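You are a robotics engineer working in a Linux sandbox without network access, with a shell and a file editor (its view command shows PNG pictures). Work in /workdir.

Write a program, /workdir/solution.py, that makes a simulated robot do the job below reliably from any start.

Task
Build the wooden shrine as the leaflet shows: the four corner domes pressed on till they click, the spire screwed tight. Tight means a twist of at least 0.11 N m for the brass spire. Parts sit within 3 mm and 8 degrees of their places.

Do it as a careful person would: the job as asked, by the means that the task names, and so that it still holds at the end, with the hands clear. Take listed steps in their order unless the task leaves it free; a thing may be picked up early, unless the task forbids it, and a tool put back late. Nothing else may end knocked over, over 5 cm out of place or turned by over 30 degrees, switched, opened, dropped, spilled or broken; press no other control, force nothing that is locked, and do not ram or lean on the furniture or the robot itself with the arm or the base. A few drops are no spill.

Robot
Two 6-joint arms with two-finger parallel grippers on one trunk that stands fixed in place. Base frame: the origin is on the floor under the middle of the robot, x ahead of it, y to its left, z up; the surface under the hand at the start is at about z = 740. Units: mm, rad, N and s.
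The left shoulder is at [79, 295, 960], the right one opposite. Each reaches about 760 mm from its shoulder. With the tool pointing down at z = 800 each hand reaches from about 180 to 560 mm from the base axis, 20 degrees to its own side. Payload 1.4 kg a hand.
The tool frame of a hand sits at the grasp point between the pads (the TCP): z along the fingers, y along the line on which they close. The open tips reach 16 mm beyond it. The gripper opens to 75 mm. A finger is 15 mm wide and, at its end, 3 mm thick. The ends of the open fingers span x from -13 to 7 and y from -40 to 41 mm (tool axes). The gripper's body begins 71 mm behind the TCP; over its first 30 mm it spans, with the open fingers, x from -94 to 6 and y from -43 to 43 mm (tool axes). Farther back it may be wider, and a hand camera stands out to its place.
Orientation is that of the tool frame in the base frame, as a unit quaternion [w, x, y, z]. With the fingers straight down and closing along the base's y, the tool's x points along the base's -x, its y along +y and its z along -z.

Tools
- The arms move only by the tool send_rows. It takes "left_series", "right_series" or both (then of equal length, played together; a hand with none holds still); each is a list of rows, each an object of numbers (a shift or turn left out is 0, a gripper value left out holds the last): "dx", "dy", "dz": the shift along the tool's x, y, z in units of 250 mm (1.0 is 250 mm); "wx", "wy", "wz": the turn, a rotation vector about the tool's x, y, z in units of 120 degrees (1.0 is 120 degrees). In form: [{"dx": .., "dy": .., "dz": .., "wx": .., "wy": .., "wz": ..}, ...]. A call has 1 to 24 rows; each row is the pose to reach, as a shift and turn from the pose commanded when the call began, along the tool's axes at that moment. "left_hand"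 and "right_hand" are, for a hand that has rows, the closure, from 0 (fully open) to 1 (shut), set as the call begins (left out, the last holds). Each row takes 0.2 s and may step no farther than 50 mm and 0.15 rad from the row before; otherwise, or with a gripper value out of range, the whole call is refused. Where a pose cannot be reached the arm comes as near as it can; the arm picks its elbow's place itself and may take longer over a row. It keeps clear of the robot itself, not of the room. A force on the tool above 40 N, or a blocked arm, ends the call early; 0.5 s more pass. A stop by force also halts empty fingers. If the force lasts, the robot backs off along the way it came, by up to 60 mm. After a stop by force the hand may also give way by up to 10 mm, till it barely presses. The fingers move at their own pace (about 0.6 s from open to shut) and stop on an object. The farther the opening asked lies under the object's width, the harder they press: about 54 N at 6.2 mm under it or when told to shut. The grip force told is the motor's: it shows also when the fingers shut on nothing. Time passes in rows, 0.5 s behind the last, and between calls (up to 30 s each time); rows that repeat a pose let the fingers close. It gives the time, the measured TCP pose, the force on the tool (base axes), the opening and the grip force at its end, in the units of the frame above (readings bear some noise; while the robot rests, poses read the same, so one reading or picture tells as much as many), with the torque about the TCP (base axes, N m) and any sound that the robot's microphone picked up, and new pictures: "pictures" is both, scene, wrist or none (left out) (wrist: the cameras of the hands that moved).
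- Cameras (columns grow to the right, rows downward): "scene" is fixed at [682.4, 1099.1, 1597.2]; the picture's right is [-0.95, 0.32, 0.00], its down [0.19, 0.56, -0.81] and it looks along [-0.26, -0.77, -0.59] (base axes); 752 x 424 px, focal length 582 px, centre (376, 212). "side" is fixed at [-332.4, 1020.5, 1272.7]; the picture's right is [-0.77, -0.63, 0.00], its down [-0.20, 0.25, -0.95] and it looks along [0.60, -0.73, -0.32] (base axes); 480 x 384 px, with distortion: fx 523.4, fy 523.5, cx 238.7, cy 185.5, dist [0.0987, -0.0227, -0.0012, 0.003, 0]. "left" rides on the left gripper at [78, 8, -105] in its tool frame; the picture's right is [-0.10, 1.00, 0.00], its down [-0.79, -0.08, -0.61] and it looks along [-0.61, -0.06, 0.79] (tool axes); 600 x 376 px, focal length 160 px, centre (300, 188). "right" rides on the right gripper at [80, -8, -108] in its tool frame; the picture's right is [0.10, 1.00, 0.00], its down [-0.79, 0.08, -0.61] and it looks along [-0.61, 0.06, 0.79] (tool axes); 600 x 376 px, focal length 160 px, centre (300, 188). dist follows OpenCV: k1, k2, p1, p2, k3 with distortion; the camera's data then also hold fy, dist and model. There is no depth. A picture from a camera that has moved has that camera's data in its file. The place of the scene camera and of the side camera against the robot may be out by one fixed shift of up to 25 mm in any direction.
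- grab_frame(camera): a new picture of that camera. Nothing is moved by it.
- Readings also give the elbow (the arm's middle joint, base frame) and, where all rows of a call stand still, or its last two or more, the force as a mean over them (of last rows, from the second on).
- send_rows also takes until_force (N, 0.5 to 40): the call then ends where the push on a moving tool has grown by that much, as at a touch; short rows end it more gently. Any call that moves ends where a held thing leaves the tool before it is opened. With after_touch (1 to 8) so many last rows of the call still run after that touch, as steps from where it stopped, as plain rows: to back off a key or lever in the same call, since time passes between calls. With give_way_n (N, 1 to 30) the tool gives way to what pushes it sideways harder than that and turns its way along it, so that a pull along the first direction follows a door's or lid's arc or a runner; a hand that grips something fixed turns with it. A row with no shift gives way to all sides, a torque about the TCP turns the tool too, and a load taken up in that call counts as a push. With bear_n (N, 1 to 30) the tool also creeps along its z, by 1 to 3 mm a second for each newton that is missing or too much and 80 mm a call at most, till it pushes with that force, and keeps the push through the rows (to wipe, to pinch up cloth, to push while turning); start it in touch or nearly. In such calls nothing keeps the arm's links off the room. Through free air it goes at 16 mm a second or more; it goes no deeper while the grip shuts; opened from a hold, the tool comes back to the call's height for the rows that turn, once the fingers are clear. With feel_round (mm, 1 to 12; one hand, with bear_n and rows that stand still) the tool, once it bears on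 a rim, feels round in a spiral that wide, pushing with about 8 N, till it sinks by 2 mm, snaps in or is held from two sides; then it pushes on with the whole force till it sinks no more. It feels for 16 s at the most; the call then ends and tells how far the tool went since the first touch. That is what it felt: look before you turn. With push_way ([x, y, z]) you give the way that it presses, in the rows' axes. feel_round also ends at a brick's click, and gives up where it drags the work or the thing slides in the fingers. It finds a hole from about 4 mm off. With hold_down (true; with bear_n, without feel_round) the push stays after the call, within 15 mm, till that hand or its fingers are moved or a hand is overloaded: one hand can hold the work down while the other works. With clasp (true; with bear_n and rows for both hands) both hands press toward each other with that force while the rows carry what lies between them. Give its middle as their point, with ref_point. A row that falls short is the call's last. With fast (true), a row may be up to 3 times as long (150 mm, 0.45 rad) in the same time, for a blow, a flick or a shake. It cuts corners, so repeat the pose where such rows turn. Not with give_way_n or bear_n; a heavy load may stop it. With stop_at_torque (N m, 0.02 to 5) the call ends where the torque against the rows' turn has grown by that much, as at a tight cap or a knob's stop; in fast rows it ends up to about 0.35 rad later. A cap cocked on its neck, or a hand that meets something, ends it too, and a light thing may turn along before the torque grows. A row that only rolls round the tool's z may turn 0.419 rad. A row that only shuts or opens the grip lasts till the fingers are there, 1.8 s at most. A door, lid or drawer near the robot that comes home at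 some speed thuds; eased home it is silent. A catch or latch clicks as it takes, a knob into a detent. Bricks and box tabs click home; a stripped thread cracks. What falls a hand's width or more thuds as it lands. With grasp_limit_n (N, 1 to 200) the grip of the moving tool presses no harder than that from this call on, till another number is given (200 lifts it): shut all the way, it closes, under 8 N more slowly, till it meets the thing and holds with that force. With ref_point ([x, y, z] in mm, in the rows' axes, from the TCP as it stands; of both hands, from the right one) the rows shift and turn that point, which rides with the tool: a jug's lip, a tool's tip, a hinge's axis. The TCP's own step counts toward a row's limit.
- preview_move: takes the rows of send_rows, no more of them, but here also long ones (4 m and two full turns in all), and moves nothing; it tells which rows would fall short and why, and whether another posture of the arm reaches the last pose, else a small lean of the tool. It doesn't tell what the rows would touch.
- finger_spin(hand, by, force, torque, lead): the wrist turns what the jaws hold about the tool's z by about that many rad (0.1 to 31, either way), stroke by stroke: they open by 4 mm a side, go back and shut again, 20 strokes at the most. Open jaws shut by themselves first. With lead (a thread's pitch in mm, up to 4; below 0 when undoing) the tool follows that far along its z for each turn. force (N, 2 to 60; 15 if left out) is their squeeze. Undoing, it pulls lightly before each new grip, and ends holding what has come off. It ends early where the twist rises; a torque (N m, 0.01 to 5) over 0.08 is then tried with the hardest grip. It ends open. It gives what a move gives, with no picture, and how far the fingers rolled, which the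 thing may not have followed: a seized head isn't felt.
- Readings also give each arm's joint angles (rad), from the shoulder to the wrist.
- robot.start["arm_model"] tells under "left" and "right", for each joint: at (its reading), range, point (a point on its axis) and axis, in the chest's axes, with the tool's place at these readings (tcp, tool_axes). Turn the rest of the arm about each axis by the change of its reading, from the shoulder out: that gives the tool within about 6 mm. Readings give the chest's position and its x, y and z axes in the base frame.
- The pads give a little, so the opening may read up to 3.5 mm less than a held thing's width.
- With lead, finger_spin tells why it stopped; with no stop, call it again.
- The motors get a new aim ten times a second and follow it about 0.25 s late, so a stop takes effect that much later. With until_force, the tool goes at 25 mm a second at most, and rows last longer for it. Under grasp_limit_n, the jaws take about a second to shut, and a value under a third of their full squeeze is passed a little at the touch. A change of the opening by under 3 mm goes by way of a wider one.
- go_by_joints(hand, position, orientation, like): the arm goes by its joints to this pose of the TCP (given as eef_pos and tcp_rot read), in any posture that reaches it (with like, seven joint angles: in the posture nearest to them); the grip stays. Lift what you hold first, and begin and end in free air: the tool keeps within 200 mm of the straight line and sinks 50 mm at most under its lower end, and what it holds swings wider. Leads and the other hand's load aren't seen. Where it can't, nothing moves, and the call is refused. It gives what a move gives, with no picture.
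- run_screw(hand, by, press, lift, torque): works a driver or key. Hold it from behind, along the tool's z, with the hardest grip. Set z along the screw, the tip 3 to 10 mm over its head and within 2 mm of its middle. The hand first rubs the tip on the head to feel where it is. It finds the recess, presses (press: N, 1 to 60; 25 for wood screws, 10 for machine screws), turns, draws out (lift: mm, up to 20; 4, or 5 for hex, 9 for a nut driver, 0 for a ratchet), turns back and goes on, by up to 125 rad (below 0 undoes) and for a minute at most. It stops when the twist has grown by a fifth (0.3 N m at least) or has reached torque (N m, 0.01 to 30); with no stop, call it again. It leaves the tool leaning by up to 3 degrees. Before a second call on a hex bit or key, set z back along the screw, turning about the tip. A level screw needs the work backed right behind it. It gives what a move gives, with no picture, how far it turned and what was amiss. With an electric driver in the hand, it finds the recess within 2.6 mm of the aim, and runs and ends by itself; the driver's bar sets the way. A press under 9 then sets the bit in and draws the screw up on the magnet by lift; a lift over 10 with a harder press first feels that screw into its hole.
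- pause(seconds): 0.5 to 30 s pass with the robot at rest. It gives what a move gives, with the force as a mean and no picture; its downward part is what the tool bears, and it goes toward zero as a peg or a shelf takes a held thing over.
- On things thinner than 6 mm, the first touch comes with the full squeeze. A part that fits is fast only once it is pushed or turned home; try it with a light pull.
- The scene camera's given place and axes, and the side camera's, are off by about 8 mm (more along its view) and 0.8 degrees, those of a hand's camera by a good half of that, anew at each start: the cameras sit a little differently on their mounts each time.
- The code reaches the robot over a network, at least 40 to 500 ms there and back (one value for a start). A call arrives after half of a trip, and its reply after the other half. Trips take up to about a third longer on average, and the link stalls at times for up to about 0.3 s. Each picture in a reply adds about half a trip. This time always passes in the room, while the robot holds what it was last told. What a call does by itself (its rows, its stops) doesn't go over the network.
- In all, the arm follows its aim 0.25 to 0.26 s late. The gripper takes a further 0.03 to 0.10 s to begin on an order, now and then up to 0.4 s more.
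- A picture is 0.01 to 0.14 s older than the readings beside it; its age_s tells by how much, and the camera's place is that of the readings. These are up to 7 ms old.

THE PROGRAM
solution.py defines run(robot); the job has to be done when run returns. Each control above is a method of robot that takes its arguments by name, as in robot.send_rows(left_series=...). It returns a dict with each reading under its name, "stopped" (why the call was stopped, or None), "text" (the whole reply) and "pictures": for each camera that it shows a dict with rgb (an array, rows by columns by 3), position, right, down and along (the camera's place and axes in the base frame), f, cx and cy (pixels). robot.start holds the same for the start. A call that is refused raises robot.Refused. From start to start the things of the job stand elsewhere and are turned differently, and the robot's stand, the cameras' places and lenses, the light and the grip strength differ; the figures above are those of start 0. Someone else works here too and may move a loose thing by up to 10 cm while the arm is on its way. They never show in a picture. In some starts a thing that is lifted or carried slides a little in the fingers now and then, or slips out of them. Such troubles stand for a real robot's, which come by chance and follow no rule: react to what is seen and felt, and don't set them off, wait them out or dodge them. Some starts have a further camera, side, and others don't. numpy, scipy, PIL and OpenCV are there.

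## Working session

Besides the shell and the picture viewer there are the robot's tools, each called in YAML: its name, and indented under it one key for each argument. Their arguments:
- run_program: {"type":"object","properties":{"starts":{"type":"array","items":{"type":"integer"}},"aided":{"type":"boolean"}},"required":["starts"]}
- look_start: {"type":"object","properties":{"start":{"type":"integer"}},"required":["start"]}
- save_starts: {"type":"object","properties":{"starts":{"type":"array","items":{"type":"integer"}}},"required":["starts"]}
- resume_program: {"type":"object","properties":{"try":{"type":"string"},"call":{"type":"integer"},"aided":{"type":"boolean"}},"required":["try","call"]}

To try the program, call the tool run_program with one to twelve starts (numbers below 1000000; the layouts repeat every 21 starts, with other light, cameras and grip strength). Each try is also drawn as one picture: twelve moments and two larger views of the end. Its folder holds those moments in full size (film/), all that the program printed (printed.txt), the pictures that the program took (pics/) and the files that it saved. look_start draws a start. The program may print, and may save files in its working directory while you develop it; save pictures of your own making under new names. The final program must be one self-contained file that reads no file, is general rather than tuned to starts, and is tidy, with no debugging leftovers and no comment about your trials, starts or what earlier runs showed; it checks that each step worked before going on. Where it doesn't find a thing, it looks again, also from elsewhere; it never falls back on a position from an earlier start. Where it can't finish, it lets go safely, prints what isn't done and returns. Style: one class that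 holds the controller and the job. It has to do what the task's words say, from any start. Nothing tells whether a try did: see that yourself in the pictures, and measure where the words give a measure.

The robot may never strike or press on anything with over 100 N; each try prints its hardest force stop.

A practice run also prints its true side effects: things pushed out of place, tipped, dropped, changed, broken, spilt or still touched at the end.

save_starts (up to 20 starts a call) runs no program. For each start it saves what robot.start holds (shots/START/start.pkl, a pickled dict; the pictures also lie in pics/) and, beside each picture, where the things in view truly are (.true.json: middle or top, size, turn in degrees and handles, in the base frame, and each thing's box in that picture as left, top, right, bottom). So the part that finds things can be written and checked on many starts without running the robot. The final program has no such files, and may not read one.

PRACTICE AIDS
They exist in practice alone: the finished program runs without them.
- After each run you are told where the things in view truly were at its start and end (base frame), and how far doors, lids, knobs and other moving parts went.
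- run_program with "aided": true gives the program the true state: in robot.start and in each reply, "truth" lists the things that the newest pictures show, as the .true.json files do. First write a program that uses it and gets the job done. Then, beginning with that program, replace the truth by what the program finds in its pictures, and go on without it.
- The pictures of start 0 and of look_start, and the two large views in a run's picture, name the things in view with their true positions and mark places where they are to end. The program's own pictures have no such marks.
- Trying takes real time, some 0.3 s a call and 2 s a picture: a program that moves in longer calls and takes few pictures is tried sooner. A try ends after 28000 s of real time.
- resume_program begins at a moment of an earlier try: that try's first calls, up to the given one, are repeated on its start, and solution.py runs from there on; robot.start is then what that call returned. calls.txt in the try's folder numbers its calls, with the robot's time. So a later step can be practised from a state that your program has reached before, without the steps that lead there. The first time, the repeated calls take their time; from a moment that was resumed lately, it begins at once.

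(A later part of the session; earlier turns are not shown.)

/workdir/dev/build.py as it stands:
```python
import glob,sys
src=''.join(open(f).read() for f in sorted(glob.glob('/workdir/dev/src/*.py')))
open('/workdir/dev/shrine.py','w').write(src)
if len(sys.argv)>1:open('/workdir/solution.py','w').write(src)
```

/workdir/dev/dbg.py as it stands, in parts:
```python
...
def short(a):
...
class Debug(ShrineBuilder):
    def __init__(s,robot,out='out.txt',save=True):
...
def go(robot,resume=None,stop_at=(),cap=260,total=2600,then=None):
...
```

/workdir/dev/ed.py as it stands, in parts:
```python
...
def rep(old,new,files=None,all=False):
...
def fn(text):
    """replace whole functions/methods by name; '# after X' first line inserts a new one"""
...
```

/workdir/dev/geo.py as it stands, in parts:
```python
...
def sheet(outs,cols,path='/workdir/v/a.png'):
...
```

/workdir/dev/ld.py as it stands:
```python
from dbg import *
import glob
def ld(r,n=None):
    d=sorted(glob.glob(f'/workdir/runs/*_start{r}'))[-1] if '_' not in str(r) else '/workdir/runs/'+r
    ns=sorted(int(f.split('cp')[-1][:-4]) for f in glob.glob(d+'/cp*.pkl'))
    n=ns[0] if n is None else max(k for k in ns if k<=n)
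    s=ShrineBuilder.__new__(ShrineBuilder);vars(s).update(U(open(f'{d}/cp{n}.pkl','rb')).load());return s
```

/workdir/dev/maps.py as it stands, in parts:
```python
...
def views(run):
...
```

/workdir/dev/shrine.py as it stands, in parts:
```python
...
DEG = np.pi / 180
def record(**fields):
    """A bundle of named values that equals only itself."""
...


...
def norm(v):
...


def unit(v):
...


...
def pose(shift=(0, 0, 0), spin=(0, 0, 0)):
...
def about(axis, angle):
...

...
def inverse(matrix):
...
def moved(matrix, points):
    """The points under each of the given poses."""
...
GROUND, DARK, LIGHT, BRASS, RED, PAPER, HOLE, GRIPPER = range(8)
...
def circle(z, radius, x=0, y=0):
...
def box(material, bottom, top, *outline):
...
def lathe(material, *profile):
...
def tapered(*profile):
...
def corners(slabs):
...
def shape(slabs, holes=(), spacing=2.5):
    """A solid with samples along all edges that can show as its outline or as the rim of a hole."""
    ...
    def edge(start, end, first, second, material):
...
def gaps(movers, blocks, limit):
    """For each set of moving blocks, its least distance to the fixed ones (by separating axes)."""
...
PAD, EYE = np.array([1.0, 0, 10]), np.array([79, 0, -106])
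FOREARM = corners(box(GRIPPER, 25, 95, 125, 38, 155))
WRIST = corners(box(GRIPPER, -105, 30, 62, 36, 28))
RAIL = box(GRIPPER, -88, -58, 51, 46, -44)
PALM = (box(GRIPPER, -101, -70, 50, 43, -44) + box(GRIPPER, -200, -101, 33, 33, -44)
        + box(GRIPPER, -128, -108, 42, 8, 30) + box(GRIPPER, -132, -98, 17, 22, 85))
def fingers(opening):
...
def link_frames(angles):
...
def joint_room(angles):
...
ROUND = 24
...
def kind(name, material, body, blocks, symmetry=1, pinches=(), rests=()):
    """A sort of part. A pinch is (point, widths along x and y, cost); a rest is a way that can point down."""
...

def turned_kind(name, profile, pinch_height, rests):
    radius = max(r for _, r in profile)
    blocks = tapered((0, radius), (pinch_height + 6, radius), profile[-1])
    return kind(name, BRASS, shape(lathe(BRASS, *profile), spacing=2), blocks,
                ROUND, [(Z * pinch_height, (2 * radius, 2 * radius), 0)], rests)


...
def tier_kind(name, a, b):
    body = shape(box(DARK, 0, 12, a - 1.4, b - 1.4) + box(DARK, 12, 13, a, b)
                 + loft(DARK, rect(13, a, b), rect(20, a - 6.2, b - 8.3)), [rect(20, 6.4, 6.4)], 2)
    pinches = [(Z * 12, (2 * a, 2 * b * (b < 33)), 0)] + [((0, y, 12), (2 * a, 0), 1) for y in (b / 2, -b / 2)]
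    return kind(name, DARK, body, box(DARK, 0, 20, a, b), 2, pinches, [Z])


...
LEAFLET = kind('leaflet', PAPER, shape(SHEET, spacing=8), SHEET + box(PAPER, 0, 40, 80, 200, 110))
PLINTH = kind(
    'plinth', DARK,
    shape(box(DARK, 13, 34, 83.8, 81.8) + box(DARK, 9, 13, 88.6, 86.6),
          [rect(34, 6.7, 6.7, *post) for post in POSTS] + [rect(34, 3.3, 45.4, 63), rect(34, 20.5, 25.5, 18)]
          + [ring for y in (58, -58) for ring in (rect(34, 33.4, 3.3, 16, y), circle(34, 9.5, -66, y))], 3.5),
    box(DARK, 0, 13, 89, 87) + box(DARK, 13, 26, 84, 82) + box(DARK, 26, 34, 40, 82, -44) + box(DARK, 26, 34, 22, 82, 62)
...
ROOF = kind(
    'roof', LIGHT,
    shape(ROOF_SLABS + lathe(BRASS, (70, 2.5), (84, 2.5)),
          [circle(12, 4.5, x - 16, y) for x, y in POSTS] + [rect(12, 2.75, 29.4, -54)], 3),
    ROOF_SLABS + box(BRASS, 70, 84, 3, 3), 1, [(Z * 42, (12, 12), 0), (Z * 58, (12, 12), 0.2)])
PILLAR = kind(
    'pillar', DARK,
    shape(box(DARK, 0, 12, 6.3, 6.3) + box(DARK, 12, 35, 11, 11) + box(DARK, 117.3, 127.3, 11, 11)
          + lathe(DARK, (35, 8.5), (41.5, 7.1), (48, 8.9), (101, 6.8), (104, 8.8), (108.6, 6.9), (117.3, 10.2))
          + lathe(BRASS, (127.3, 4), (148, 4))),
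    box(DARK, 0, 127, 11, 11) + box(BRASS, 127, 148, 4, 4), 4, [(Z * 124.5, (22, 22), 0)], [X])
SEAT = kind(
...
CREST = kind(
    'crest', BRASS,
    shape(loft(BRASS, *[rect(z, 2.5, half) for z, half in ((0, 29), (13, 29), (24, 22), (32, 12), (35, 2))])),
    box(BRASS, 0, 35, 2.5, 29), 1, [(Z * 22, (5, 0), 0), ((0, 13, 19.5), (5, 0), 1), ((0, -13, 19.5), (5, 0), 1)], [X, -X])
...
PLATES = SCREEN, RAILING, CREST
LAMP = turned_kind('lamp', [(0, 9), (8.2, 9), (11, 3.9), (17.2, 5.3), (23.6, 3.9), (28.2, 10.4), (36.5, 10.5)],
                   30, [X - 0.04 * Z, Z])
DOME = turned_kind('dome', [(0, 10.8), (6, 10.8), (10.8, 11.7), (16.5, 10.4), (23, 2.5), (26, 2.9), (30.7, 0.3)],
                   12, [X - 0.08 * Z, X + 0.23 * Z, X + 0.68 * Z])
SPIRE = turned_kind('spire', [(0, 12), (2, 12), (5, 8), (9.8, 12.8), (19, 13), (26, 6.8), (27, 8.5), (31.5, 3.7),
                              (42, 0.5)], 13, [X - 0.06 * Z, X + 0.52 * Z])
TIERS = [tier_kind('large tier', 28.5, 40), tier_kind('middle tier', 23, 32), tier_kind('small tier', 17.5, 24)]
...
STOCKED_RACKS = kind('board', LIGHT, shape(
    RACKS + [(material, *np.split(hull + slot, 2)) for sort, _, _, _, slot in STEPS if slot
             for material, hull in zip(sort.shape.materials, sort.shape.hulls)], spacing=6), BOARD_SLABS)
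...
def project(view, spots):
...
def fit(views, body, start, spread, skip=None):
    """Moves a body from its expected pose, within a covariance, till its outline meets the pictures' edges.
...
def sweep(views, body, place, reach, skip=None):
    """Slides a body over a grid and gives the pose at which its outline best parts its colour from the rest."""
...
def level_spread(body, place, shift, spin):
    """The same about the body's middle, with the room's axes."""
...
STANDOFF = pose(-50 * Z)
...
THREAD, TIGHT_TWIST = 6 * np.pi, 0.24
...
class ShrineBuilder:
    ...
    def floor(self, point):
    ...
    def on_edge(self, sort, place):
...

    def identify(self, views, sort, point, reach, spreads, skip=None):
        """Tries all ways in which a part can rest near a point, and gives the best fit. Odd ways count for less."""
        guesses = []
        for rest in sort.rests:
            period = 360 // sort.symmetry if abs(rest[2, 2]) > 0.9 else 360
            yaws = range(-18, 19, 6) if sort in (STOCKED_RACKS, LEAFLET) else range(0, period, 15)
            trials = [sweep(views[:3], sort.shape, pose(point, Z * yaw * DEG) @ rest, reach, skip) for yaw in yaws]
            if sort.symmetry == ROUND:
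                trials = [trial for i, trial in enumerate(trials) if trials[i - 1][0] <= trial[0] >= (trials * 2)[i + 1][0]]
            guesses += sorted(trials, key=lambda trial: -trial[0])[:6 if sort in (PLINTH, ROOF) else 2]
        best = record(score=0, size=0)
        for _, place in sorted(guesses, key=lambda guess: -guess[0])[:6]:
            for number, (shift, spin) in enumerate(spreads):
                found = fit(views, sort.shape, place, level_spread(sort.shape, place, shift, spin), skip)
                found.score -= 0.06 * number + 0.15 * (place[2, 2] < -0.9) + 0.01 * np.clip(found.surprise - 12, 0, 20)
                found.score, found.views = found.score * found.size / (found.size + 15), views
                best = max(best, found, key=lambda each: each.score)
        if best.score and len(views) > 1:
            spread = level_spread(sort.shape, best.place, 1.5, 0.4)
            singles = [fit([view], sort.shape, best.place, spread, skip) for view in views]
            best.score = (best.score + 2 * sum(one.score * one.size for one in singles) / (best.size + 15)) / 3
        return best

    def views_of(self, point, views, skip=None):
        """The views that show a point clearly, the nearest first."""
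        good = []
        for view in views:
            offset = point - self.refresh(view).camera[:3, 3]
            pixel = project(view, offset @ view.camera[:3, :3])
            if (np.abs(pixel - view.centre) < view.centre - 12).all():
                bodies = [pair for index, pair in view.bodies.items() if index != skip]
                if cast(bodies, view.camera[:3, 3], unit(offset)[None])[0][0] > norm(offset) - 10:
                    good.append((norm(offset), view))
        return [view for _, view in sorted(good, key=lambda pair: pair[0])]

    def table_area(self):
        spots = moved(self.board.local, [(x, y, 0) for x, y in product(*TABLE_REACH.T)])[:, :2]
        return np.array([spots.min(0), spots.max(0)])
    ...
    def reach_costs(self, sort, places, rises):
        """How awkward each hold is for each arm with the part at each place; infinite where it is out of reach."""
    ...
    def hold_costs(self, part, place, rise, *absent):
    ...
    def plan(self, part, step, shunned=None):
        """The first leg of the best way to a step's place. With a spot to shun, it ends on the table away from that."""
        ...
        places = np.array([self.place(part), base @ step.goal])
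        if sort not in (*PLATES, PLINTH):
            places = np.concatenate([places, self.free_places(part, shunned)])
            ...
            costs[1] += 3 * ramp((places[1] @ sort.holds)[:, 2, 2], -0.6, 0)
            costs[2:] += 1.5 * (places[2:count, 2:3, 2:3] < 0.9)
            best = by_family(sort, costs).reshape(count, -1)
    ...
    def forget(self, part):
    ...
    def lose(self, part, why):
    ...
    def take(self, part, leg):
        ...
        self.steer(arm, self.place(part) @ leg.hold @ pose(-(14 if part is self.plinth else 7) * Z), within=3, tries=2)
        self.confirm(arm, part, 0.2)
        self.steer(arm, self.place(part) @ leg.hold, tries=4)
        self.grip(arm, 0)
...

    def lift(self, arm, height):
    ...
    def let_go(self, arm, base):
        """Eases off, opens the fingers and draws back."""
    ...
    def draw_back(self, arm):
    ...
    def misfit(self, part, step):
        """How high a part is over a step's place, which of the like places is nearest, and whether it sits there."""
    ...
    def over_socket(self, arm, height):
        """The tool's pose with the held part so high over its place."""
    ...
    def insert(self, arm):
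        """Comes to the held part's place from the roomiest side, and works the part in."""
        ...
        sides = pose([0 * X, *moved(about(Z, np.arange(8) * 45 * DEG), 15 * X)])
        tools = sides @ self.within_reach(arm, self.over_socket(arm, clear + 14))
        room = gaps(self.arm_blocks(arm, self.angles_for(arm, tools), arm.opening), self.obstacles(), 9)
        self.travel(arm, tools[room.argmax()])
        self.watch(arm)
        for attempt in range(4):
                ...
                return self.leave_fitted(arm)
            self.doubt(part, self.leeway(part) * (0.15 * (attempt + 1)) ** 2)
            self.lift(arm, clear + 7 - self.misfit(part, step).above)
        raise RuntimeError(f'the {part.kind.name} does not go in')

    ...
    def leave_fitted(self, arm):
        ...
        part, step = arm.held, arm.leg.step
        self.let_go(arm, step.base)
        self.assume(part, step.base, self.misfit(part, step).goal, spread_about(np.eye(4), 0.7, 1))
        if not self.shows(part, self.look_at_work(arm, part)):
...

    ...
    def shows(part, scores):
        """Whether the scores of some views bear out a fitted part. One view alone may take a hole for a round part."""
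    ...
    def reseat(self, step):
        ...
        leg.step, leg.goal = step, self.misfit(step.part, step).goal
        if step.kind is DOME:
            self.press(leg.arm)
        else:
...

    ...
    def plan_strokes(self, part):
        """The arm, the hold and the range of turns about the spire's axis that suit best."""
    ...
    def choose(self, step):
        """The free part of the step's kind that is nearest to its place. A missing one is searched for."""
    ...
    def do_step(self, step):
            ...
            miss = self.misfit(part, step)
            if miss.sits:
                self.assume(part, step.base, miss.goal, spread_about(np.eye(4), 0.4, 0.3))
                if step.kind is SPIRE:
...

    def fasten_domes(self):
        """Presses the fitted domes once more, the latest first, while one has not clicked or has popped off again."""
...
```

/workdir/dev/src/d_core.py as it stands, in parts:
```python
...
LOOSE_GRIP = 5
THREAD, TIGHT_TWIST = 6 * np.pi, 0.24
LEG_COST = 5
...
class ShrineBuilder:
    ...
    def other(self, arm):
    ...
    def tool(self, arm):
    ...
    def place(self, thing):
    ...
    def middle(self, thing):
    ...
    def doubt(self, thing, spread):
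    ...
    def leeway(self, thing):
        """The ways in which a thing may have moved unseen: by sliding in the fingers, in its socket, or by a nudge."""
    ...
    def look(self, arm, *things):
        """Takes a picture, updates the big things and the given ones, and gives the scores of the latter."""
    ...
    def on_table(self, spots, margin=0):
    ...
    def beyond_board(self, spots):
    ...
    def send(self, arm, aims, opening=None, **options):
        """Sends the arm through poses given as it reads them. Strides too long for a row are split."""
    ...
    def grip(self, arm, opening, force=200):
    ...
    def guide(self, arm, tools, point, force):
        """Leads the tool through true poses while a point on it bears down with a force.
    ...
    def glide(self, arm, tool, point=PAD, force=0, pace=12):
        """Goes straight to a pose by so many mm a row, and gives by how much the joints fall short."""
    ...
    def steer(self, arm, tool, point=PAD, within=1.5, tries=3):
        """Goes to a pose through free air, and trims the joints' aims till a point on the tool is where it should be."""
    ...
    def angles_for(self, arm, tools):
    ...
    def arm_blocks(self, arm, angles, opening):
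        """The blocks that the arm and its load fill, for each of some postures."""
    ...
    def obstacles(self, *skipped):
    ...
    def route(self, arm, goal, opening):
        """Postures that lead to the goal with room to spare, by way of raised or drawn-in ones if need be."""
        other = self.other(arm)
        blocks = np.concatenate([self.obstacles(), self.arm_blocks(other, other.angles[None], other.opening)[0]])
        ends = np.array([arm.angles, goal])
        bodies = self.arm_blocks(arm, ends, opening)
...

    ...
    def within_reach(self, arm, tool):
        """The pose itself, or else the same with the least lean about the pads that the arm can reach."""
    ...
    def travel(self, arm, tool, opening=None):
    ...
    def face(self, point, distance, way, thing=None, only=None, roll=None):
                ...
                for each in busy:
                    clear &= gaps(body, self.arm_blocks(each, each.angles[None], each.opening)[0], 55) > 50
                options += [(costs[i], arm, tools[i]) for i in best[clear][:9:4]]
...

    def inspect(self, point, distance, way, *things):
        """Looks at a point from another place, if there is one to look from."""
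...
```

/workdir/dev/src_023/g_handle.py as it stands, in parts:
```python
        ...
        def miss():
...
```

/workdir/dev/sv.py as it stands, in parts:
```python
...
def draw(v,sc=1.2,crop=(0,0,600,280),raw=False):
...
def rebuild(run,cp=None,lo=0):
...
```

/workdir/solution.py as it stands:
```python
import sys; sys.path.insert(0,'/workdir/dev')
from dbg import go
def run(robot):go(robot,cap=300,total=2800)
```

```bash
cd /workdir/dev; cp -r src src_028; python3 - <<'E'
from ed import *
fn('''
    def turn_spire(self, arm, step, hold, start, end, force=0):
        """Turns the hand clockwise about the spire from one angle to another, and gives the twist that it then reads."""
        angles = np.linspace(start, end, int(abs(end - start) / 0.1) + 2)[1:]
        self.guide(arm, self.place(step.part) @ about(Z, -angles) @ hold, PAD, force)
        return arm.torque[2]
'''.replace("    def turn_spire","# after plan_strokes\n    def turn_spire",1))
fn('''
# after turn_spire
    def steady_twist(self, arm):
        self.send(arm, [arm.aim])
        return arm.torque[2]
@@
# after steady_twist
    def tighten(self, arm, step, hold, stroke, idle):
        """One stroke, up to where the spire is tight. Near the end it goes slowly and bears down to steady the roof."""
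        angle = felt = force = 0
        while angle < stroke - 0.05 and felt < TIGHT_TWIST:
            near = felt > TIGHT_TWIST / 2 or 0.97 < step.turned / THREAD < 1.15
            stride, force = min(0.05 if near else 0.18, stroke - angle), min(force + 3, BEARING if near else 1)
            felt = self.turn_spire(arm, step, hold, angle, angle + stride, force) - idle
            if felt > TIGHT_TWIST / 2:
                felt = np.mean([self.steady_twist(arm) for _ in range(4)]) - idle
            angle += stride
            step.turned += stride
        self.glide(arm, self.tool(arm))
        return angle, felt >= TIGHT_TWIST
@@
    def screw(self, step):
        """Turns the spire stroke by stroke till the twist is well over what the same turn takes with open fingers."""
        part, stalls = step.part, 0
        arm, hold, stroke = self.plan_strokes(part)
        self.approach(arm, part, hold @ STANDOFF, 44)
        self.steer(arm, self.place(part) @ hold)
        marks, angle = np.linspace(0, stroke, 15), stroke
        idle = np.mean([self.turn_spire(arm, step, hold, *pair) for pair in zip(marks, marks[1:])][1:])
        while stalls < 3:
            if step.turned > 2.5 * THREAD:
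                raise RuntimeError('the spire does not come tight')
            self.turn_spire(arm, step, hold, angle, 0)
            self.look(arm, part, self.roof)
            self.steer(arm, self.place(part) @ hold, within=1.2)
            self.grip(arm, 0)
            if arm.opening < 15:
                self.lose(part, 'is not in the fingers')
            angle, tight = self.tighten(arm, step, hold, stroke, idle)
            stalls += tight * (1 if step.turned < 0.8 * THREAD else 3)
            part.local = pose(-Z * PITCH * angle / (2 * np.pi)) @ part.local
            self.grip(arm, 44)
        self.draw_back(arm)
        self.doubt(self.roof, 4 * self.leeway(self.roof))
@@
    def confirm(self, arm, part, needed=0.36):
        """Makes sure by sight that a part is in front of the fingers. Of a plate they see too little to tell."""
        if (self.look(arm, part)[0] or 0) < needed and part.kind not in (*PLATES, PLINTH):
            self.lose(part, 'is not where it was')
@@
    def approach(self, arm, part, local, opening):
        """Brings the tool to a pose near a part, and makes sure by sight that the part is still there."""
        expected, rolls = self.middle(part), part.parent is None and part.kind.symmetry == ROUND
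        tools = self.place(part) @ local @ pose(np.outer([0, -20, -40], Z))
        self.travel(arm, self.roomiest(arm, tools, opening, 16), opening)
        self.confirm(arm, part, max(0.36, rolls * (0.54 - 0.12 * part.failures)))
        shift = norm(self.middle(part) - expected)
        if shift > 15:
            raise RuntimeError(f'the {part.kind.name} has been moved')
        arm.engaged = True
        if shift > 4:
            self.glide(arm, self.within_reach(arm, self.place(part) @ local))
@@
# after within_reach
    def roomiest(self, arm, tools, opening, enough):
        """The first of some poses that leaves the arm enough room, or else the one that leaves it most."""
        angles = self.angles_for(arm, tools)
        room = gaps(self.arm_blocks(arm, angles, opening), self.obstacles(), enough)
        return tools[np.where(joint_room(angles) > 0.03, room, -np.inf).argmax()]
@@
# after arm_blocks
    def bulk(self, arm):
        """The room that an arm takes up as it stands, with the berth that the robot keeps around its elbow."""
        frames = link_frames(arm.angles)
        return np.concatenate([self.arm_blocks(arm, arm.angles[None], arm.opening)[0]]
                              + [moved(arm.shoulder @ frame, berth) for frame, berth in zip(frames[1:], BERTHS)])
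@@
    def review(self):
        """Looks from two sides at the fitted parts that can still be mended. The step of a shifted one is open again."""
        fitted = [step for step in self.steps if step.done
                  and (step.kind in (LAMP, DOME, CREST) or self.roof.parent is not self.plinth)]
        things = self.plinth, *[step.part for step in fitted]
        scores = [self.inspect(self.middle(self.plinth) + 80 * Z, 270, (-0.8, side, 0.7), *things)[1:] for side in (0.6, -0.6)]
        for step, marks in zip(fitted, zip(*scores)):
            step.done = self.misfit(step.part, step).sits
            if not self.shows(step.part, marks):
                self.forget(step.part)
''')
rep("WRIST = corners(box(GRIPPER, -105, 30, 62, 36, 28))\n","WRIST = corners(box(GRIPPER, -105, 30, 62, 36, 28))\nBERTHS = corners(box(GRIPPER, 0, 320, 60, 60)), corners(box(GRIPPER, -45, 100, 120, 62, 60))\n")
rep("""        other = self.other(arm)
        blocks = np.concatenate([self.obstacles(), self.arm_blocks(other, other.angles[None], other.opening)[0]])
""","""        blocks = np.concatenate([self.obstacles(), self.bulk(self.other(arm))])
""")
rep("gaps(body, self.arm_blocks(each, each.angles[None], each.opening)[0], 55) > 50","gaps(body, self.bulk(each), 55) > 50")
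rep("""        tools = sides @ self.within_reach(arm, self.over_socket(arm, clear + 14))
        room = gaps(self.arm_blocks(arm, self.angles_for(arm, tools), arm.opening), self.obstacles(), 9)
        self.travel(arm, tools[room.argmax()])
""","""        tools = sides @ self.within_reach(arm, self.over_socket(arm, clear + 14))
        self.travel(arm, self.roomiest(arm, tools, arm.opening, 9))
""")
rep("THREAD, TIGHT_TWIST = 6 * np.pi, 0.24","THREAD, PITCH, TIGHT_TWIST, BEARING = 6 * np.pi, 1, 0.19, 8")
rep("""            if miss.sits:
""","""            if miss.sits or step.turned and part.parent is step.base:
""")
rep("""        self.let_go(arm, step.base)
""","""        step.turned = 0
        self.let_go(arm, step.base)
""")
rep("                if step.kind is DOME:\n                    self.fasten_domes()","                if step.kind in (DOME, SPIRE):\n                    self.fasten_domes()")
rep("""            self.doubt(part, self.leeway(part) * (0.15 * (attempt + 1)) ** 2)
            self.lift(arm, clear + 7 - self.misfit(part, step).above)
""","""            for thing in part, step.base:
                self.doubt(thing, self.leeway(thing) * (0.15 * (attempt + 1)) ** 2)
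            self.lift(arm, clear + 7 - self.misfit(part, step).above)
        arm.leg.tries += 1 + (arm.leg.source[0] is None)
""")
rep("""        self.confirm(arm, part, 0.2)
""","""        if norm(self.tool(arm)[:3, 3] - (self.place(part) @ leg.hold)[:3, 3]) > 22:
            raise RuntimeError(f'the hand is held up on its way to the {part.kind.name}')
        self.confirm(arm, part, 0.2)
""")
rep("""        guesses = []
        for rest in sort.rests:
""","""        guesses, propped = [], sort.symmetry == ROUND and abs(self.beyond_board(point)) < 25
        for rest in sort.rests + [about(Y, 0.55) @ sort.rests[0]] * int(propped):
""")
E
python3 build.py; python3 - <<'E'
from sv import *
b=rebuild('50',None,20)
for p in b.parts:
    if p.kind is DOME:p.local=None
V=[v for v in b.views if v.n<=85]
for sp in ([268.6,-11.7,740],[248.6,-86.7,740],[243.6,-51.7,740]):
    sp=np.array(sp);vs=b.views_of(sp+20*Z,V)[:4]
    b.identify(vs,DOME,sp,12.5,[((4, 4, 1), (0.5, 0.5, 8)), ((4, 4, 5), (9, 9, 8))])
E
```

```text
116 identify [v83 v85 v49 v42] dome [268.6 -11.7 740. ] -> <0.66 436 [266.4 -15.2 760.9] y-148 t145.8>
116 identify [v83 v85 v42 v49] dome [248.6 -86.7 740. ] -> <0.74 412 [257.2 -91.6 758.6] y-6 t124.3>
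116 identify [v83 v85 v49 v42] dome [243.6 -51.7 740. ] -> <0.78 599 [238.2 -55.7 741.2] y4 t0.3>
```

```bash
cd /workdir/dev; sed -n '88,206p' src/a_geometry.py
```

```text
# Shapes: unions of convex slabs, each spanned between two rings of points.

GROUND, DARK, LIGHT, BRASS, RED, PAPER, HOLE, GRIPPER = range(8)


def rect(z, half_x, half_y, x=0, y=0):
    return np.array([[x + a * half_x, y + b * half_y, z] for a, b in ((1, 1), (-1, 1), (-1, -1), (1, -1))], float)


def circle(z, radius, x=0, y=0):
    angle = np.arange(16) * np.pi / 8
    return np.c_[np.cos(angle), np.sin(angle), 0 * angle] * radius * 1.006 + [x, y, z]


def loft(material, *rings):
    return [(material, a, b) for a, b in zip(rings, rings[1:])]


def box(material, bottom, top, *outline):
    return loft(material, rect(bottom, *outline), rect(top, *outline))


def lathe(material, *profile):
    return loft(material, *[circle(z, radius) for z, radius in profile])


def tapered(*profile):
    return loft(BRASS, *[rect(z, half, half) for z, half in profile])


def corners(slabs):
    return np.array([np.r_[a, b] for _, a, b in slabs])


def side_normals(a, b):
    normals = unit(np.cross(np.roll(b, -1, 0) - a, b - np.roll(a, -1, 0)))
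    middle = (a + b).mean(0) / 2
    up = unit(np.cross(a[1] - a[0], a[2] - a[1]))
    return normals * np.sign(((a - middle) * normals).sum(1))[:, None], up * np.sign(up @ (middle - a[0]))


def solid(slabs):
    """A shape that rays can be cast at."""
    planes = []
    for _, a, b in slabs:
        sides, up = side_normals(a, b)
        faces = np.r_[np.c_[sides, (sides * a).sum(1)], [np.r_[-up, -up @ a[0]], np.r_[up, up @ b[0]]]]
        planes.append(np.resize(faces, (18, 4)))
    hulls = [np.r_[a, b] for _, a, b in slabs]
    points = np.concatenate(hulls)
    middle = (points.min(0) + points.max(0)) / 2
    return record(planes=np.array(planes), hulls=hulls, materials=np.array([slab[0] for slab in slabs]),
                  centres=np.array([hull.mean(0) for hull in hulls]), points=points,
                  radii=np.array([norm(hull - hull.mean(0)).max() for hull in hulls]),
                  middle=middle, radius=norm(points - middle).max())


def shape(slabs, holes=(), spacing=2.5):
    """A solid with samples along all edges that can show as its outline or as the rim of a hole."""
    samples = []

    def edge(start, end, first, second, material):
        length = norm(end - start)
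        count = max(1, round(length / spacing))
        if length > 0.8:
            for share in (np.arange(count) + 0.5) / count:
                samples.append([*(start + (end - start) * share), *((end - start) / count), *first, *second, material])

    for material, a, b in slabs:
        sides, up = side_normals(a, b)
        for i in range(len(a)):
            edge(a[i - 1], a[i], sides[i - 1], -up, material)
            edge(b[i - 1], b[i], sides[i - 1], up, material)
            edge(a[i], b[i], sides[i], sides[i - 1], material)
    for ring in holes:
        for start, end in zip(ring, np.roll(ring, -1, 0)):
            edge(start, end, Z, unit(np.cross(end - start, Z)), HOLE)
    samples = np.array(samples)
    result = solid(slabs)
    result.edges = record(point=samples[:, :3], run=samples[:, 3:6], first=samples[:, 6:9],
                          second=samples[:, 9:12], material=samples[:, 12].astype(int))
    return result


def cast(bodies, origin, rays):
    """Distance along unit rays to the nearest of some (solid, pose) pairs, and the material met."""
    distance, material = np.full(len(rays), np.inf), np.full(len(rays), GROUND)
    for body, place in bodies:
        start, ways = (origin - place[:3, 3]) @ place[:3, :3], rays @ place[:3, :3]
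        offsets = body.centres - start
        ray, slab = np.nonzero((offsets ** 2).sum(1) - (ways @ offsets.T) ** 2 < body.radii ** 2)
        if len(ray):
            slope = np.einsum('nmi,ni->nm', body.planes[slab, :, :3], ways[ray])
            slope[np.abs(slope) < 1e-9] = 1e-9
            crossing = (body.planes[..., 3] - body.planes[..., :3] @ start)[slab] / slope
            enter = np.where(slope < 0, crossing, -np.inf).max(1)
            leave = np.where(slope > 0, crossing, np.inf).min(1)
            hits = np.nonzero((enter > 0) & (enter < np.minimum(leave, distance[ray])))[0]
            hits = hits[np.argsort(-enter[hits])]
            distance[ray[hits]], material[ray[hits]] = enter[hits], body.materials[slab[hits]]
    return distance, material


def gaps(movers, blocks, limit):
    """For each set of moving blocks, its least distance to the fixed ones (by separating axes)."""
    result = np.full(len(movers), float(limit))
    low, high = movers.min(2)[:, :, None], movers.max(2)[:, :, None]
    near = ((low < blocks.max(1) + limit) & (high > blocks.min(1) - limit)).all(-1)
    case, mover, block = np.nonzero(near)
    first, second = np.triu_indices(12, 1)
    for start in range(0, len(case), 1000):
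        chunk = slice(start, start + 1000)
        a, b = movers[case[chunk], mover[chunk]], blocks[block[chunk]]
        runs = np.concatenate([c[:, [1, 3, 4, 5, 6, 7]] - c[:, [0, 0, 0, 1, 2, 3]] for c in (a, b)], 1)
        axes = unit(np.cross(runs[:, first], runs[:, second]) + 1e-6).swapaxes(1, 2)
        a, b = a @ axes, b @ axes
        np.minimum.at(result, case[chunk], np.maximum(a.min(1) - b.max(1), b.min(1) - a.max(1)).max(1))
    return result
```

```bash
cd /workdir/dev; python3 - <<'E'
from ed import *
rep("edge(start, end, Z, unit(np.cross(end - start, Z)), HOLE)","edge(start, end, Z if start[2] else -Z, unit(np.cross(end - start, Z)), HOLE)")
rep("def turned_kind(name, profile, pinch_height, rests):","def turned_kind(name, profile, pinch_height, rests, holes=()):")
rep("shape(lathe(BRASS, *profile), spacing=2)","shape(lathe(BRASS, *profile), holes, 2)")
rep("12, [X - 0.08 * Z, X + 0.23 * Z, X + 0.68 * Z])","12, [X - 0.08 * Z, X + 0.23 * Z, X + 0.68 * Z], [circle(0, 4.4)])")
E
python3 build.py; cat > t1.py <<'E'
from sv import *
b=rebuild('50',None,20)
for p in b.parts:
    if p.kind is DOME:p.local=None
V=[v for v in b.views if v.n<=85];out=[]
for sp in ([268.6,-11.7,740],[248.6,-86.7,740]):
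    sp=np.array(sp);vs=b.views_of(sp+20*Z,V)[:4]
    f=b.identify(vs,DOME,sp,12.5,[((4, 4, 1), (0.5, 0.5, 8)), ((4, 4, 5), (9, 9, 8))])
    T=f.place@pose(11*Z)@about(X,np.pi)@pose(-11*Z)
    g=fit(vs,DOME.shape,T,level_spread(DOME.shape,T,3,9));print(short(g),g.surprise,[round(fit([v],DOME.shape,g.place,level_spread(DOME.shape,T,1.5,.4)).score,2) for v in vs])
    for h in (f,g):
      for v in vs[:2]:
        v.bodies={5:(DOME.shape,h.place)};u,w=project(v,moved(inverse(v.camera),moved(h.place,11*Z)));out.append(draw(v,2.8,(u-30,w-30,u+30,w+30)))
geo.sheet(out,8)
E
python3 t1.py
```

```text
116 identify [v83 v85 v49 v42] dome [268.6 -11.7 740. ] -> <0.62 386 [266.2  -5.3 750.9] y-60 t85.6>
<0.62 429 [275.3 -21.3 755.9] y-59 t97.6> 2.7072910844622 [np.float64(0.71), np.float64(0.54), np.float64(0.52), np.float64(0.76)]
116 identify [v83 v85 v42 v49] dome [248.6 -86.7 740. ] -> <0.71 469 [257.1 -91.7 758.7] y-7 t124.5>
<0.55 424 [244.5 -89.9 748.3] y-6 t47.1> 4.604705593283108 [np.float64(0.54), np.float64(0.36), np.float64(0.81), np.float64(0.62)]
```

View /workdir/v/a.png

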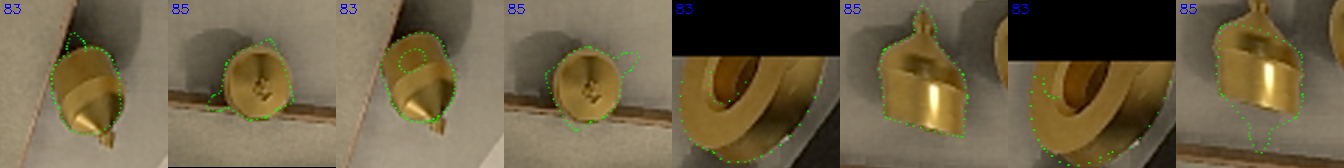

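```bash
cd /workdir/dev; python3 - <<'E'
from ed import *
rep("[circle(0, 4.4)]","[circle(0, 5.8)]")
fn('''
    def identify(self, views, sort, point, reach, spreads, skip=None):
        """Tries all ways in which a part can rest near a point, and gives the best fit. Odd ways count for less."""
        def rated(place, shift, spin, oddness):
            found = fit(views, sort.shape, place, level_spread(sort.shape, place, shift, spin), skip)
            found.score -= oddness + 0.15 * (place[2, 2] < -0.9) + 0.01 * np.clip(found.surprise - 12, 0, 20)
            found.score, found.views = found.score * found.size / (found.size + 15), views
            return found

        guesses, fits = [], [record(score=0, size=0)]
        for rest in sort.rests:
            period = 360 // sort.symmetry if abs(rest[2, 2]) > 0.9 else 360
            yaws = range(-18, 19, 6) if sort in (STOCKED_RACKS, LEAFLET) else range(0, period, 15)
            trials = [sweep(views[:3], sort.shape, pose(point, Z * yaw * DEG) @ rest, reach, skip) for yaw in yaws]
            if sort.symmetry == ROUND:
                trials = [trial for i, trial in enumerate(trials) if trials[i - 1][0] <= trial[0] >= (trials * 2)[i + 1][0]]
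            guesses += sorted(trials, key=lambda trial: -trial[0])[:6 if sort in (PLINTH, ROOF) else 2]
        for _, place in sorted(guesses, key=lambda guess: -guess[0])[:6]:
            fits += [rated(place, shift, spin, 0.06 * number) for number, (shift, spin) in enumerate(spreads)]
        best = max(fits, key=lambda each: each.score)
        if sort.symmetry == ROUND and 0.45 < best.score < 0.75:
            best = max(best, rated(tumble(views[:2], sort.shape, best.place), 2, 8, 0.06), key=lambda each: each.score)
        if best.score and len(views) > 1:
            spread = level_spread(sort.shape, best.place, 1.5, 0.4)
            singles = [fit([view], sort.shape, best.place, spread, skip) for view in views]
            best.score = (best.score + 2 * sum(one.score * one.size for one in singles) / (best.size + 15)) / 3
        return best
@@
# after level_spread
def tumble(views, body, place):
    """Tries a round body's axis in all directions about its bulk, and gives the pose that fits best."""
    centre = body.middle * 0.75
    turns = [about(Z, yaw) @ about(Y, tilt) for tilt in np.arange(15, 150, 30) * DEG
             for yaw in np.linspace(0, 2 * np.pi, int(12 * np.sin(tilt)) + 1)[1:]]
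    starts = pose(moved(place, centre)) @ turns @ pose(-centre)
    return max((fit(views, body, start, level_spread(body, start, 2, 9)) for start in starts), key=lambda each: each.score).place
''')
E
python3 build.py; time python3 t1.py
```

```text
116 identify [v83 v85 v49 v42] dome [268.6 -11.7 740. ] -> <0.74 526 [272.9 -13.  745.5] y-121 t18.8>
<0.63 571 [266.7 -14.4 760.2] y-121 t152.2> 5.537144900947574 [np.float64(0.64), np.float64(0.68), np.float64(0.56), np.float64(0.76)]
116 identify [v83 v85 v42 v49] dome [248.6 -86.7 740. ] -> <0.72 476 [257.2 -91.7 758.6] y-7 t124.1>
<0.52 434 [244.3 -89.8 748.3] y-5 t48.7> 4.351503047647098 [np.float64(0.49), np.float64(0.37), np.float64(0.79), np.float64(0.63)]
real	0m6.863s
user	0m6.615s
sys	0m0.244s
```

View /workdir/v/a.png

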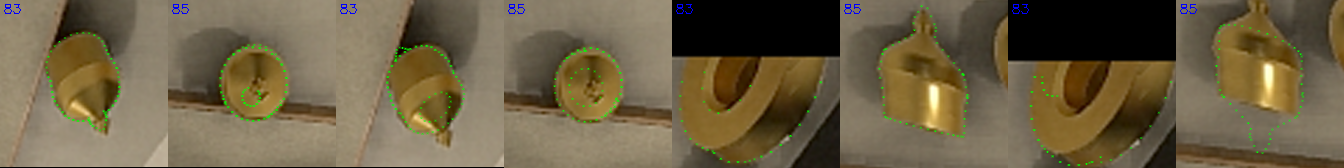

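```bash
cd /workdir/dev; python3 - <<'E'
from ed import *
rep("4, [(Z * 124.5, (22, 22), 0)], [X])","4,\n    [(Z * 124.5, (22, 22), 0), (Z * 85, (15, 15), 3), (Z * 24, (22, 22), 3)], [X])")
E
python3 build.py; cat > dr.py <<'E'
"""dr.py STARTS: can randomly dropped parts be planned for?"""
from ld import *
rng=np.random.default_rng(1)
for r in sys.argv[1:]:
    d=sorted(glob.glob(f'/workdir/runs/028_start{r}'))[-1];o=[];seen=set()
    for l in open(d+'/out.txt'):
        w=l.split()
        if w[1:3]==['==','step'] and int(w[3]) in(0,4,7,9,10,11,14,15,17,18) and w[3] not in seen:
            seen.add(w[3]);s=ld(d.split('/')[-1],int(w[0]));st=s.steps[int(w[3])]
            try:p=s.choose(st)
            except Exception:continue
            a,b=s.middle(p),(s.place(st.base)@st.goal)[:3,3];res=''
            for k in range(3):
                for _ in range(200):
                    q=a+unit((b-a)*[1,1,0])*rng.uniform(0,120)+rng.normal(0,50 if p.kind.symmetry==ROUND else 25,3);q[2]=s.floor(q)
                    T=pose(q,Z*rng.uniform(-3.14,3.14))@p.kind.rests[rng.integers(p.kind is PILLAR or p.kind.symmetry==ROUND,len(p.kind.rests))]
                    B=moved(pose(10*Z if s.on_edge(p.kind,T) else 1*Z)@T,p.kind.blocks)
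                    if s.on_table(q,10) and not s.on_edge(p.kind,T) and gaps(B[None],s.obstacles(p),2)[0]>0:break
                p.parent,p.local=None,T
                leg=s.plan(p,st)
                if leg:res+='.'
                else:
                    n=np.isfinite(s.reach_costs(p.kind,T[None],20)).sum();m=np.isfinite(s.hold_costs(p,T,20)).sum()
                    e=np.isfinite(s.hold_costs(p,T,20,*[t for t in s.parts if t.parent is None])).sum();f=np.isfinite(s.hold_costs(p,T,20,*[t for t in s.things if t is not s.board])).sum()
                    res+=f'[{"far" if not n else "noway" if m else "loose" if e else "fixed" if f else "table"} {q[0]:.0f},{q[1]:.0f} t{np.degrees(np.arccos(T[2,2])):.0f}]'
            o.append(p.kind.name[:3]+res)
    print(r,*o,flush=True)
E
(python3 dr.py 25 35 42 49 & python3 dr.py 51 55 58 59; wait)
```

```text
51 sea... lam[noway 356,-359 t180].. pil.[table 520,-302 t90]. pil[table 531,-354 t90][table 541,-331 t90][table 522,-355 t90] roo... dom... dom... lar[noway 542,281 t180][noway 531,265 t180]. sma[noway 535,-62 t180].. spi...
25 sea... lam[fixed 538,-161 t180][table 638,-222 t180][table 631,-202 t180] pil.[table 537,-316 t90][table 643,-260 t90] pil... roo... dom... dom[table 631,195 t85].[loose 557,381 t85] lar..[noway 556,337 t180] sma[noway 355,115 t180][noway 343,44 t180][noway 334,180 t180] spi...
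55 sea... lam[noway 364,-244 t180][fixed 375,-214 t88][fixed 448,-292 tnan] pil[table 509,-352 t90].[fixed 513,-334 t90] pil[table 517,-431 t90].. roo... dom[fixed 492,-7 t85].[fixed 500,-10 t85] dom... lar[far 658,204 t180].. sma[noway 424,108 t180][noway 433,86 t180][noway 407,113 t180] spi...
35 sea[fixed 620,-537 t90].[fixed 623,-535 t90] lam[noway 456,-186 t180].[noway 283,-233 t180] pil[table 663,-346 t90].. pil[table 580,-401 t90].[table 575,-425 t90] roo... dom[loose 427,53 t103].[fixed 532,17 t85] dom... lar[noway 480,202 t180][noway 554,176 t180]. sma... spi...
42 sea... lam[noway 389,-324 t180][noway 355,-241 t180][noway 357,-197 t180] pil[table 516,-138 t90][table 523,-188 t90]. pil[table 529,-261 t90][table 527,-246 t90][table 530,-275 t90] roo... dom... dom... lar[noway 387,336 t180][noway 372,373 t180]. sma.[noway 469,334 t180][noway 452,394 tnan] spi...
58 sea[noway 497,-477 tnan].. lam.[noway 346,-182 t180][noway 405,-141 t180] pil... pil[table 521,-309 t90].[table 528,-338 t90] roo... dom[fixed 486,90 t85].. dom... lar[noway 520,302 t180].[noway 551,318 t180] sma[noway 325,93 t180].. spi...
59 sea... lam[noway 473,-228 t180][fixed 521,-318 t180][table 444,-279 t88] pil.[table 514,-389 t90][table 512,-316 t90] pil[table 539,-452 t90].. roo... dom[fixed 371,-226 t85].. dom... lar[noway 540,216 t180][noway 534,213 t180]. sma... spi...
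49 sea... lam[noway 320,31 t180][noway 302,-11 t180]. pil[fixed 474,-276 t90].. pil.[table 472,-329 t90][table 465,-289 t90] roo... dom... dom... lar[noway 439,330 t180][noway 464,339 t180]. sma.[noway 315,327 t180]. spi.../workdir/dev/dr.py:25: RuntimeWarning: invalid value encountered in arccos
  res+=f'[{"far" if not n else "noway" if m else "loose" if e else "fixed" if f else "table"} {q[0]:.0f},{q[1]:.0f} t{np.degrees(np.arccos(T[2,2])):.0f}]'
/workdir/dev/dr.py:25: RuntimeWarning: invalid value encountered in arccos
  res+=f'[{"far" if not n else "noway" if m else "loose" if e else "fixed" if f else "table"} {q[0]:.0f},{q[1]:.0f} t{np.degrees(np.arccos(T[2,2])):.0f}]'
```

```bash
cd /workdir/dev; python3 - <<'E'
from ed import *
fn('''
def turned_kind(name, profile, pinches, rests, holes=()):
    radius = max(r for _, r in profile)
    blocks = tapered((0, radius), (pinches[0] + 6, radius), profile[-1])
    return kind(name, BRASS, shape(lathe(BRASS, *profile), holes, 2), blocks, ROUND,
                [(Z * height, (2 * radius, 2 * radius), 4 * rank) for rank, height in enumerate(pinches)], rests)
''')
rep("30, [X - 0.04 * Z, Z])","[30, 5], [X - 0.04 * Z, Z])")
rep("12, [X - 0.08 * Z,","[12], [X - 0.08 * Z,")
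rep("13, [X - 0.06 * Z,","[13], [X - 0.06 * Z,")
rep("2, pinches, [Z])","2, pinches, [Z, Y - 0.11 * Z])")
rep("costs[2:] += 1.5 * (places[2:count, 2:3, 2:3] < 0.9)","costs[2:] += (5 if sort in TIERS else 1.5) * (places[2:count, 2:3, 2:3] < 0.9)")
E
python3 build.py; grep -n "step 18" ../runs/028_start{35,49,44}/out.txt | head; cat fk.py | head -70; (python3 fk.py 35 & python3 dr.py 42 49; wait) 2>&1 | cut -c1-400
```

```text
../runs/028_start35/out.txt:535:707 == step 18 spire cpu 202 clock 994.50
../runs/028_start35/out.txt:647:1004 == step 18 spire cpu 221 clock 1367.80
../runs/028_start49/out.txt:541:695 == step 18 spire cpu 181 clock 1127.00
../runs/028_start49/out.txt:662:1015 == step 18 spire cpu 208 clock 1601.50
../runs/028_start44/out.txt:546:722 == step 18 spire cpu 177 clock 1052.00
"""fk.py RUNS: the whole job on an ideal robot without pictures"""
from sv import *
class Fake:
    class Refused(Exception):pass
    def __init__(s,b):
        s.b=b;s.n=0;s.last={'clock':0};s.P={a.name:a.aim for a in b.arms};s.Q={a.name:a.angles for a in b.arms};s.S={a.name:a.shoulder for a in b.arms};s.O={a.name:a.opening for a in b.arms}
    def send_rows(s,**k):
        s.n+=1;r=dict(stopped=None,text='',clock=s.last['clock'])
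        for n in s.P:
            if n+'_series' in k:
                T=[np.eye(4)]+[pose(*(np.array([w[c] for c in ROW_KEYS])*ROW_UNITS).reshape(2,3)) for w in k[n+'_series']]
                for A,B in zip(T,T[1:]):
                    d=twist(inverse(A)@B)
                    if norm(d[:3])>50 or norm(d[3:])>.15:raise s.Refused(str(d))
                for q in joint_angles(inverse(s.S[n])@s.P[n]@np.array(T)):s.Q[n]=np.clip(s.Q[n],q-TRAIL,q+TRAIL)
                s.P[n]=s.P[n]@T[-1];r['clock']+=.6+.2*len(T)
                if n+'_hand' in k:s.O[n]=75*(1-k[n+'_hand']) or s.w
            R=s.S[n]@link_frames(s.Q[n])[-1];r.update({n+'_eef_pos':R[:3,3],n+'_tcp_rot':np.roll(Rotation.from_matrix(R[:3,:3]).as_quat(),1),n+'_opening':s.O[n],n+'_torque':[0,0,.5*(s.O[n]<30)]})
        s.last=r;return r
def fake(r,cp=None):
    b=rebuild(r,cp,9999);b.out=io.StringIO() if 'v' not in sys.argv else sys.stdout;b.robot=Fake(b);b.o=o=[]
    if rundir(r)=='023_start15':b.register(b.parts[15],pose((783,286,740),Z*6*DEG))
    if rundir(r)=='023_start0':b.register(b.parts[15],pose((365,417,749),Z*-8*DEG))
    b.look=lambda arm,*t:[.9]*len(t);b.snap=lambda arm:None;b.track=lambda *a:.9;b.robot.w=20
    def search(w):
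        for p in w:
            if p.haunts:b.assume(p,*p.haunts[0],np.eye(6));p.haunts=[]
    def take(p,leg,*a):
        b.robot.w=leg.width
        if leg.cost>10.5 or p is b.plinth:o.append(f'{p.kind.name[:3]}:{leg.cost:.0f}{"+"*(not leg.step)}')
        if p is b.plinth:o.append(f'{(leg.goal-p.local)[:2,3]}{twist(inverse(p.local)@leg.goal)[5]/DEG:.0f}')
        ShrineBuilder.take(b,p,leg,*a)
    def press(arm):b.snaps+=1;return True
    def watch(arm):
        ShrineBuilder.watch(b,arm);w=b.other(arm);d=b.camera(w,w.angles)[0][:3,3]-b.place(arm.held)[:3,3]
        if 'w' in sys.argv:o.append(f"{arm.held.kind.name[:2]}{-d@b.camera(w,w.angles)[0][:3,2]:.0f}/{np.arccos(abs(unit(d)@b.tool(arm)[:3,1]))/DEG:.0f}" if len(arm.leg.eyes)>1 else 'NONE')
    b.press=press;b.watch=watch
    def rake(p,s):o.append('RAKE');ShrineBuilder.rake(b,p,s)
    b.take=take;b.search=search;b.rake=rake;shrine.print=lambda m:o[-1:]==[m[9:]] or o.append(m[9:])
    return b
if __name__=='__main__':
  for r in sys.argv[1:]:
    if r in 'vw':continue
    b=fake(r);t=time.time();b.survey=lambda:True;b.o.append(f'R{b.rehearse(b.plinth.local):.0f}');b.build();b.finish()
    print(r,f"{time.time()-t:.0f}s clock {b.robot.last['clock']:.0f}",*b.o)
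35 49s clock 735 R41 lam:12+ pli:6 [-29.7  29.7]-0 sea:13 lam:17+ lar:13+ e is built.
42 sea..[loose 335,92 t90] lam.[noway 384,-231 t180]. pil... pil[table 533,-267 t90][table 626,-363 t90]. roo... dom... dom... lar... sma... spi...
49 sea... lam.[noway 282,107 t180]. pil.[fixed 471,-238 t90]. pil... roo... dom... dom... lar... sma... spi...
```

```bash
cd /workdir; cat > solution.py <<'E'
import sys; sys.path.insert(0,'/workdir/dev')
from dbg import go
def run(robot):go(robot,resume=('028_start35',707),cap=300,total=2800)
E
```

```text
(no output)
```

resume_program:
  try: "028_start35"
  call: 707
  aided: true

```text
start 35: the program crashed; ended at 995 s after 0 calls; force stops 0; side effects: none; picture: runs/029_start35/film.png
truly, at the start (base frame, mm): shrine plinth middle [529.0, -103.0, 766.0], turned -90.0 degrees; red shrine seat middle [668.0, -555.0, 753.0], turned 173.0 degrees; fretted back screen middle [543.0, -403.0, 808.0], turned -90.0 degrees; side railing middle [469.0, -294.0, 776.0], turned -90.0 degrees; small shrine lamp middle [414.0, -136.0, 767.0], turned 31.0 degrees; side railing middle [468.0, -402.0, 776.0], turned -90.0 degrees; small shrine lamp middle [395.0, -535.0, 750.0], turned -18.0 degrees; shrine pillar middle [624.0, -321.0, 827.0], turned -90.0 degrees; shrine pillar middle [624.0, -373.0, 827.0], turned -90.0 degrees; shrine pillar middle [623.0, -425.0, 827.0], turned -90.0 degrees; shrine pillar middle [623.0, -477.0, 827.0], turned -90.0 degrees; shrine roof middle [571.0, 102.0, 791.0], turned -90.0 degrees; large tower tier middle [512.0, 278.0, 759.0], turned 79.0 degrees; middle tower tier middle [322.0, 196.0, 756.0], turned 60.0 degrees; small tower tier middle [394.0, 55.0, 759.0],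 turned -85.0 degrees; brass arch crest middle [544.0, -278.0, 772.0], turned -90.0 degrees
truly, at the end (base frame, mm): shrine plinth middle [506.0, -77.0, 766.0], turned -91.0 degrees; fretted back screen middle [569.0, -79.0, 829.0], turned 88.0 degrees; side railing middle [523.0, -20.0, 797.0], turned 178.0 degrees; small shrine lamp middle [442.0, -18.0, 794.0], turned 166.0 degrees; side railing middle [520.0, -136.0, 797.0], turned -1.0 degrees; small shrine lamp middle [439.0, -134.0, 794.0], turned 36.0 degrees; shrine pillar middle [571.0, -21.0, 844.0], turned -92.0 degrees; shrine pillar middle [568.0, -137.0, 844.0], turned -91.0 degrees; shrine pillar middle [477.0, -19.0, 844.0], turned -91.0 degrees; shrine pillar middle [474.0, -135.0, 844.0], turned -91.0 degrees; shrine roof middle [522.0, -77.0, 940.0], turned -91.0 degrees; large tower tier middle [523.0, -78.0, 920.0], turned 89.0 degrees; middle tower tier middle [522.0, -78.0, 940.0], turned 89.0 degrees; small tower tier middle [522.0, -78.0, 960.0], turned -91.0 degrees; brass arch crest middle [544.0, -278.0, 772.0], turned -90.0 degrees; brass corner dome middle [477.0, -19.0, 925.0], turned -175.0 degrees
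Traceback (most recent call last):
  File "solution.py", line 3, in run
    def run(robot):go(robot,resume=('028_start35',707),cap=300,total=2800)
                   ~~^^^^^^^^^^^^^^^^^^^^^^^^^^^^^^^^^^^^^^^^^^^^^^^^^^^^^
  File "/workdir/dev/dbg.py", line 112, in go
    b=Debug(Recorder(robot));b.robot.limit=620;Debug.stop_at=stop_at;Debug.cap=cap;Debug.total=total
  File "/workdir/dev/dbg.py", line 35, in __init__
    super().__init__(robot)
    ~~~~~~~~~~~~~~~~^^^^^^^
  File "/workdir/dev/shrine.py", line 647, in __init__
    arm.mount = inverse(arm.reading) @ picture_pose(robot.start['pictures'][arm.name])
                                                    ~~~~~~~~~~~~~~~~~~~~~~~^^^^^^^^^^
KeyError: 'left'
```

```bash
cd /workdir/dev; python3 - <<'E'
from ed import *
rep("        super().__init__(robot)\n","        with suppress(KeyError):super().__init__(robot)\n",['dbg.py'])
E
```

```text
(no output)
```

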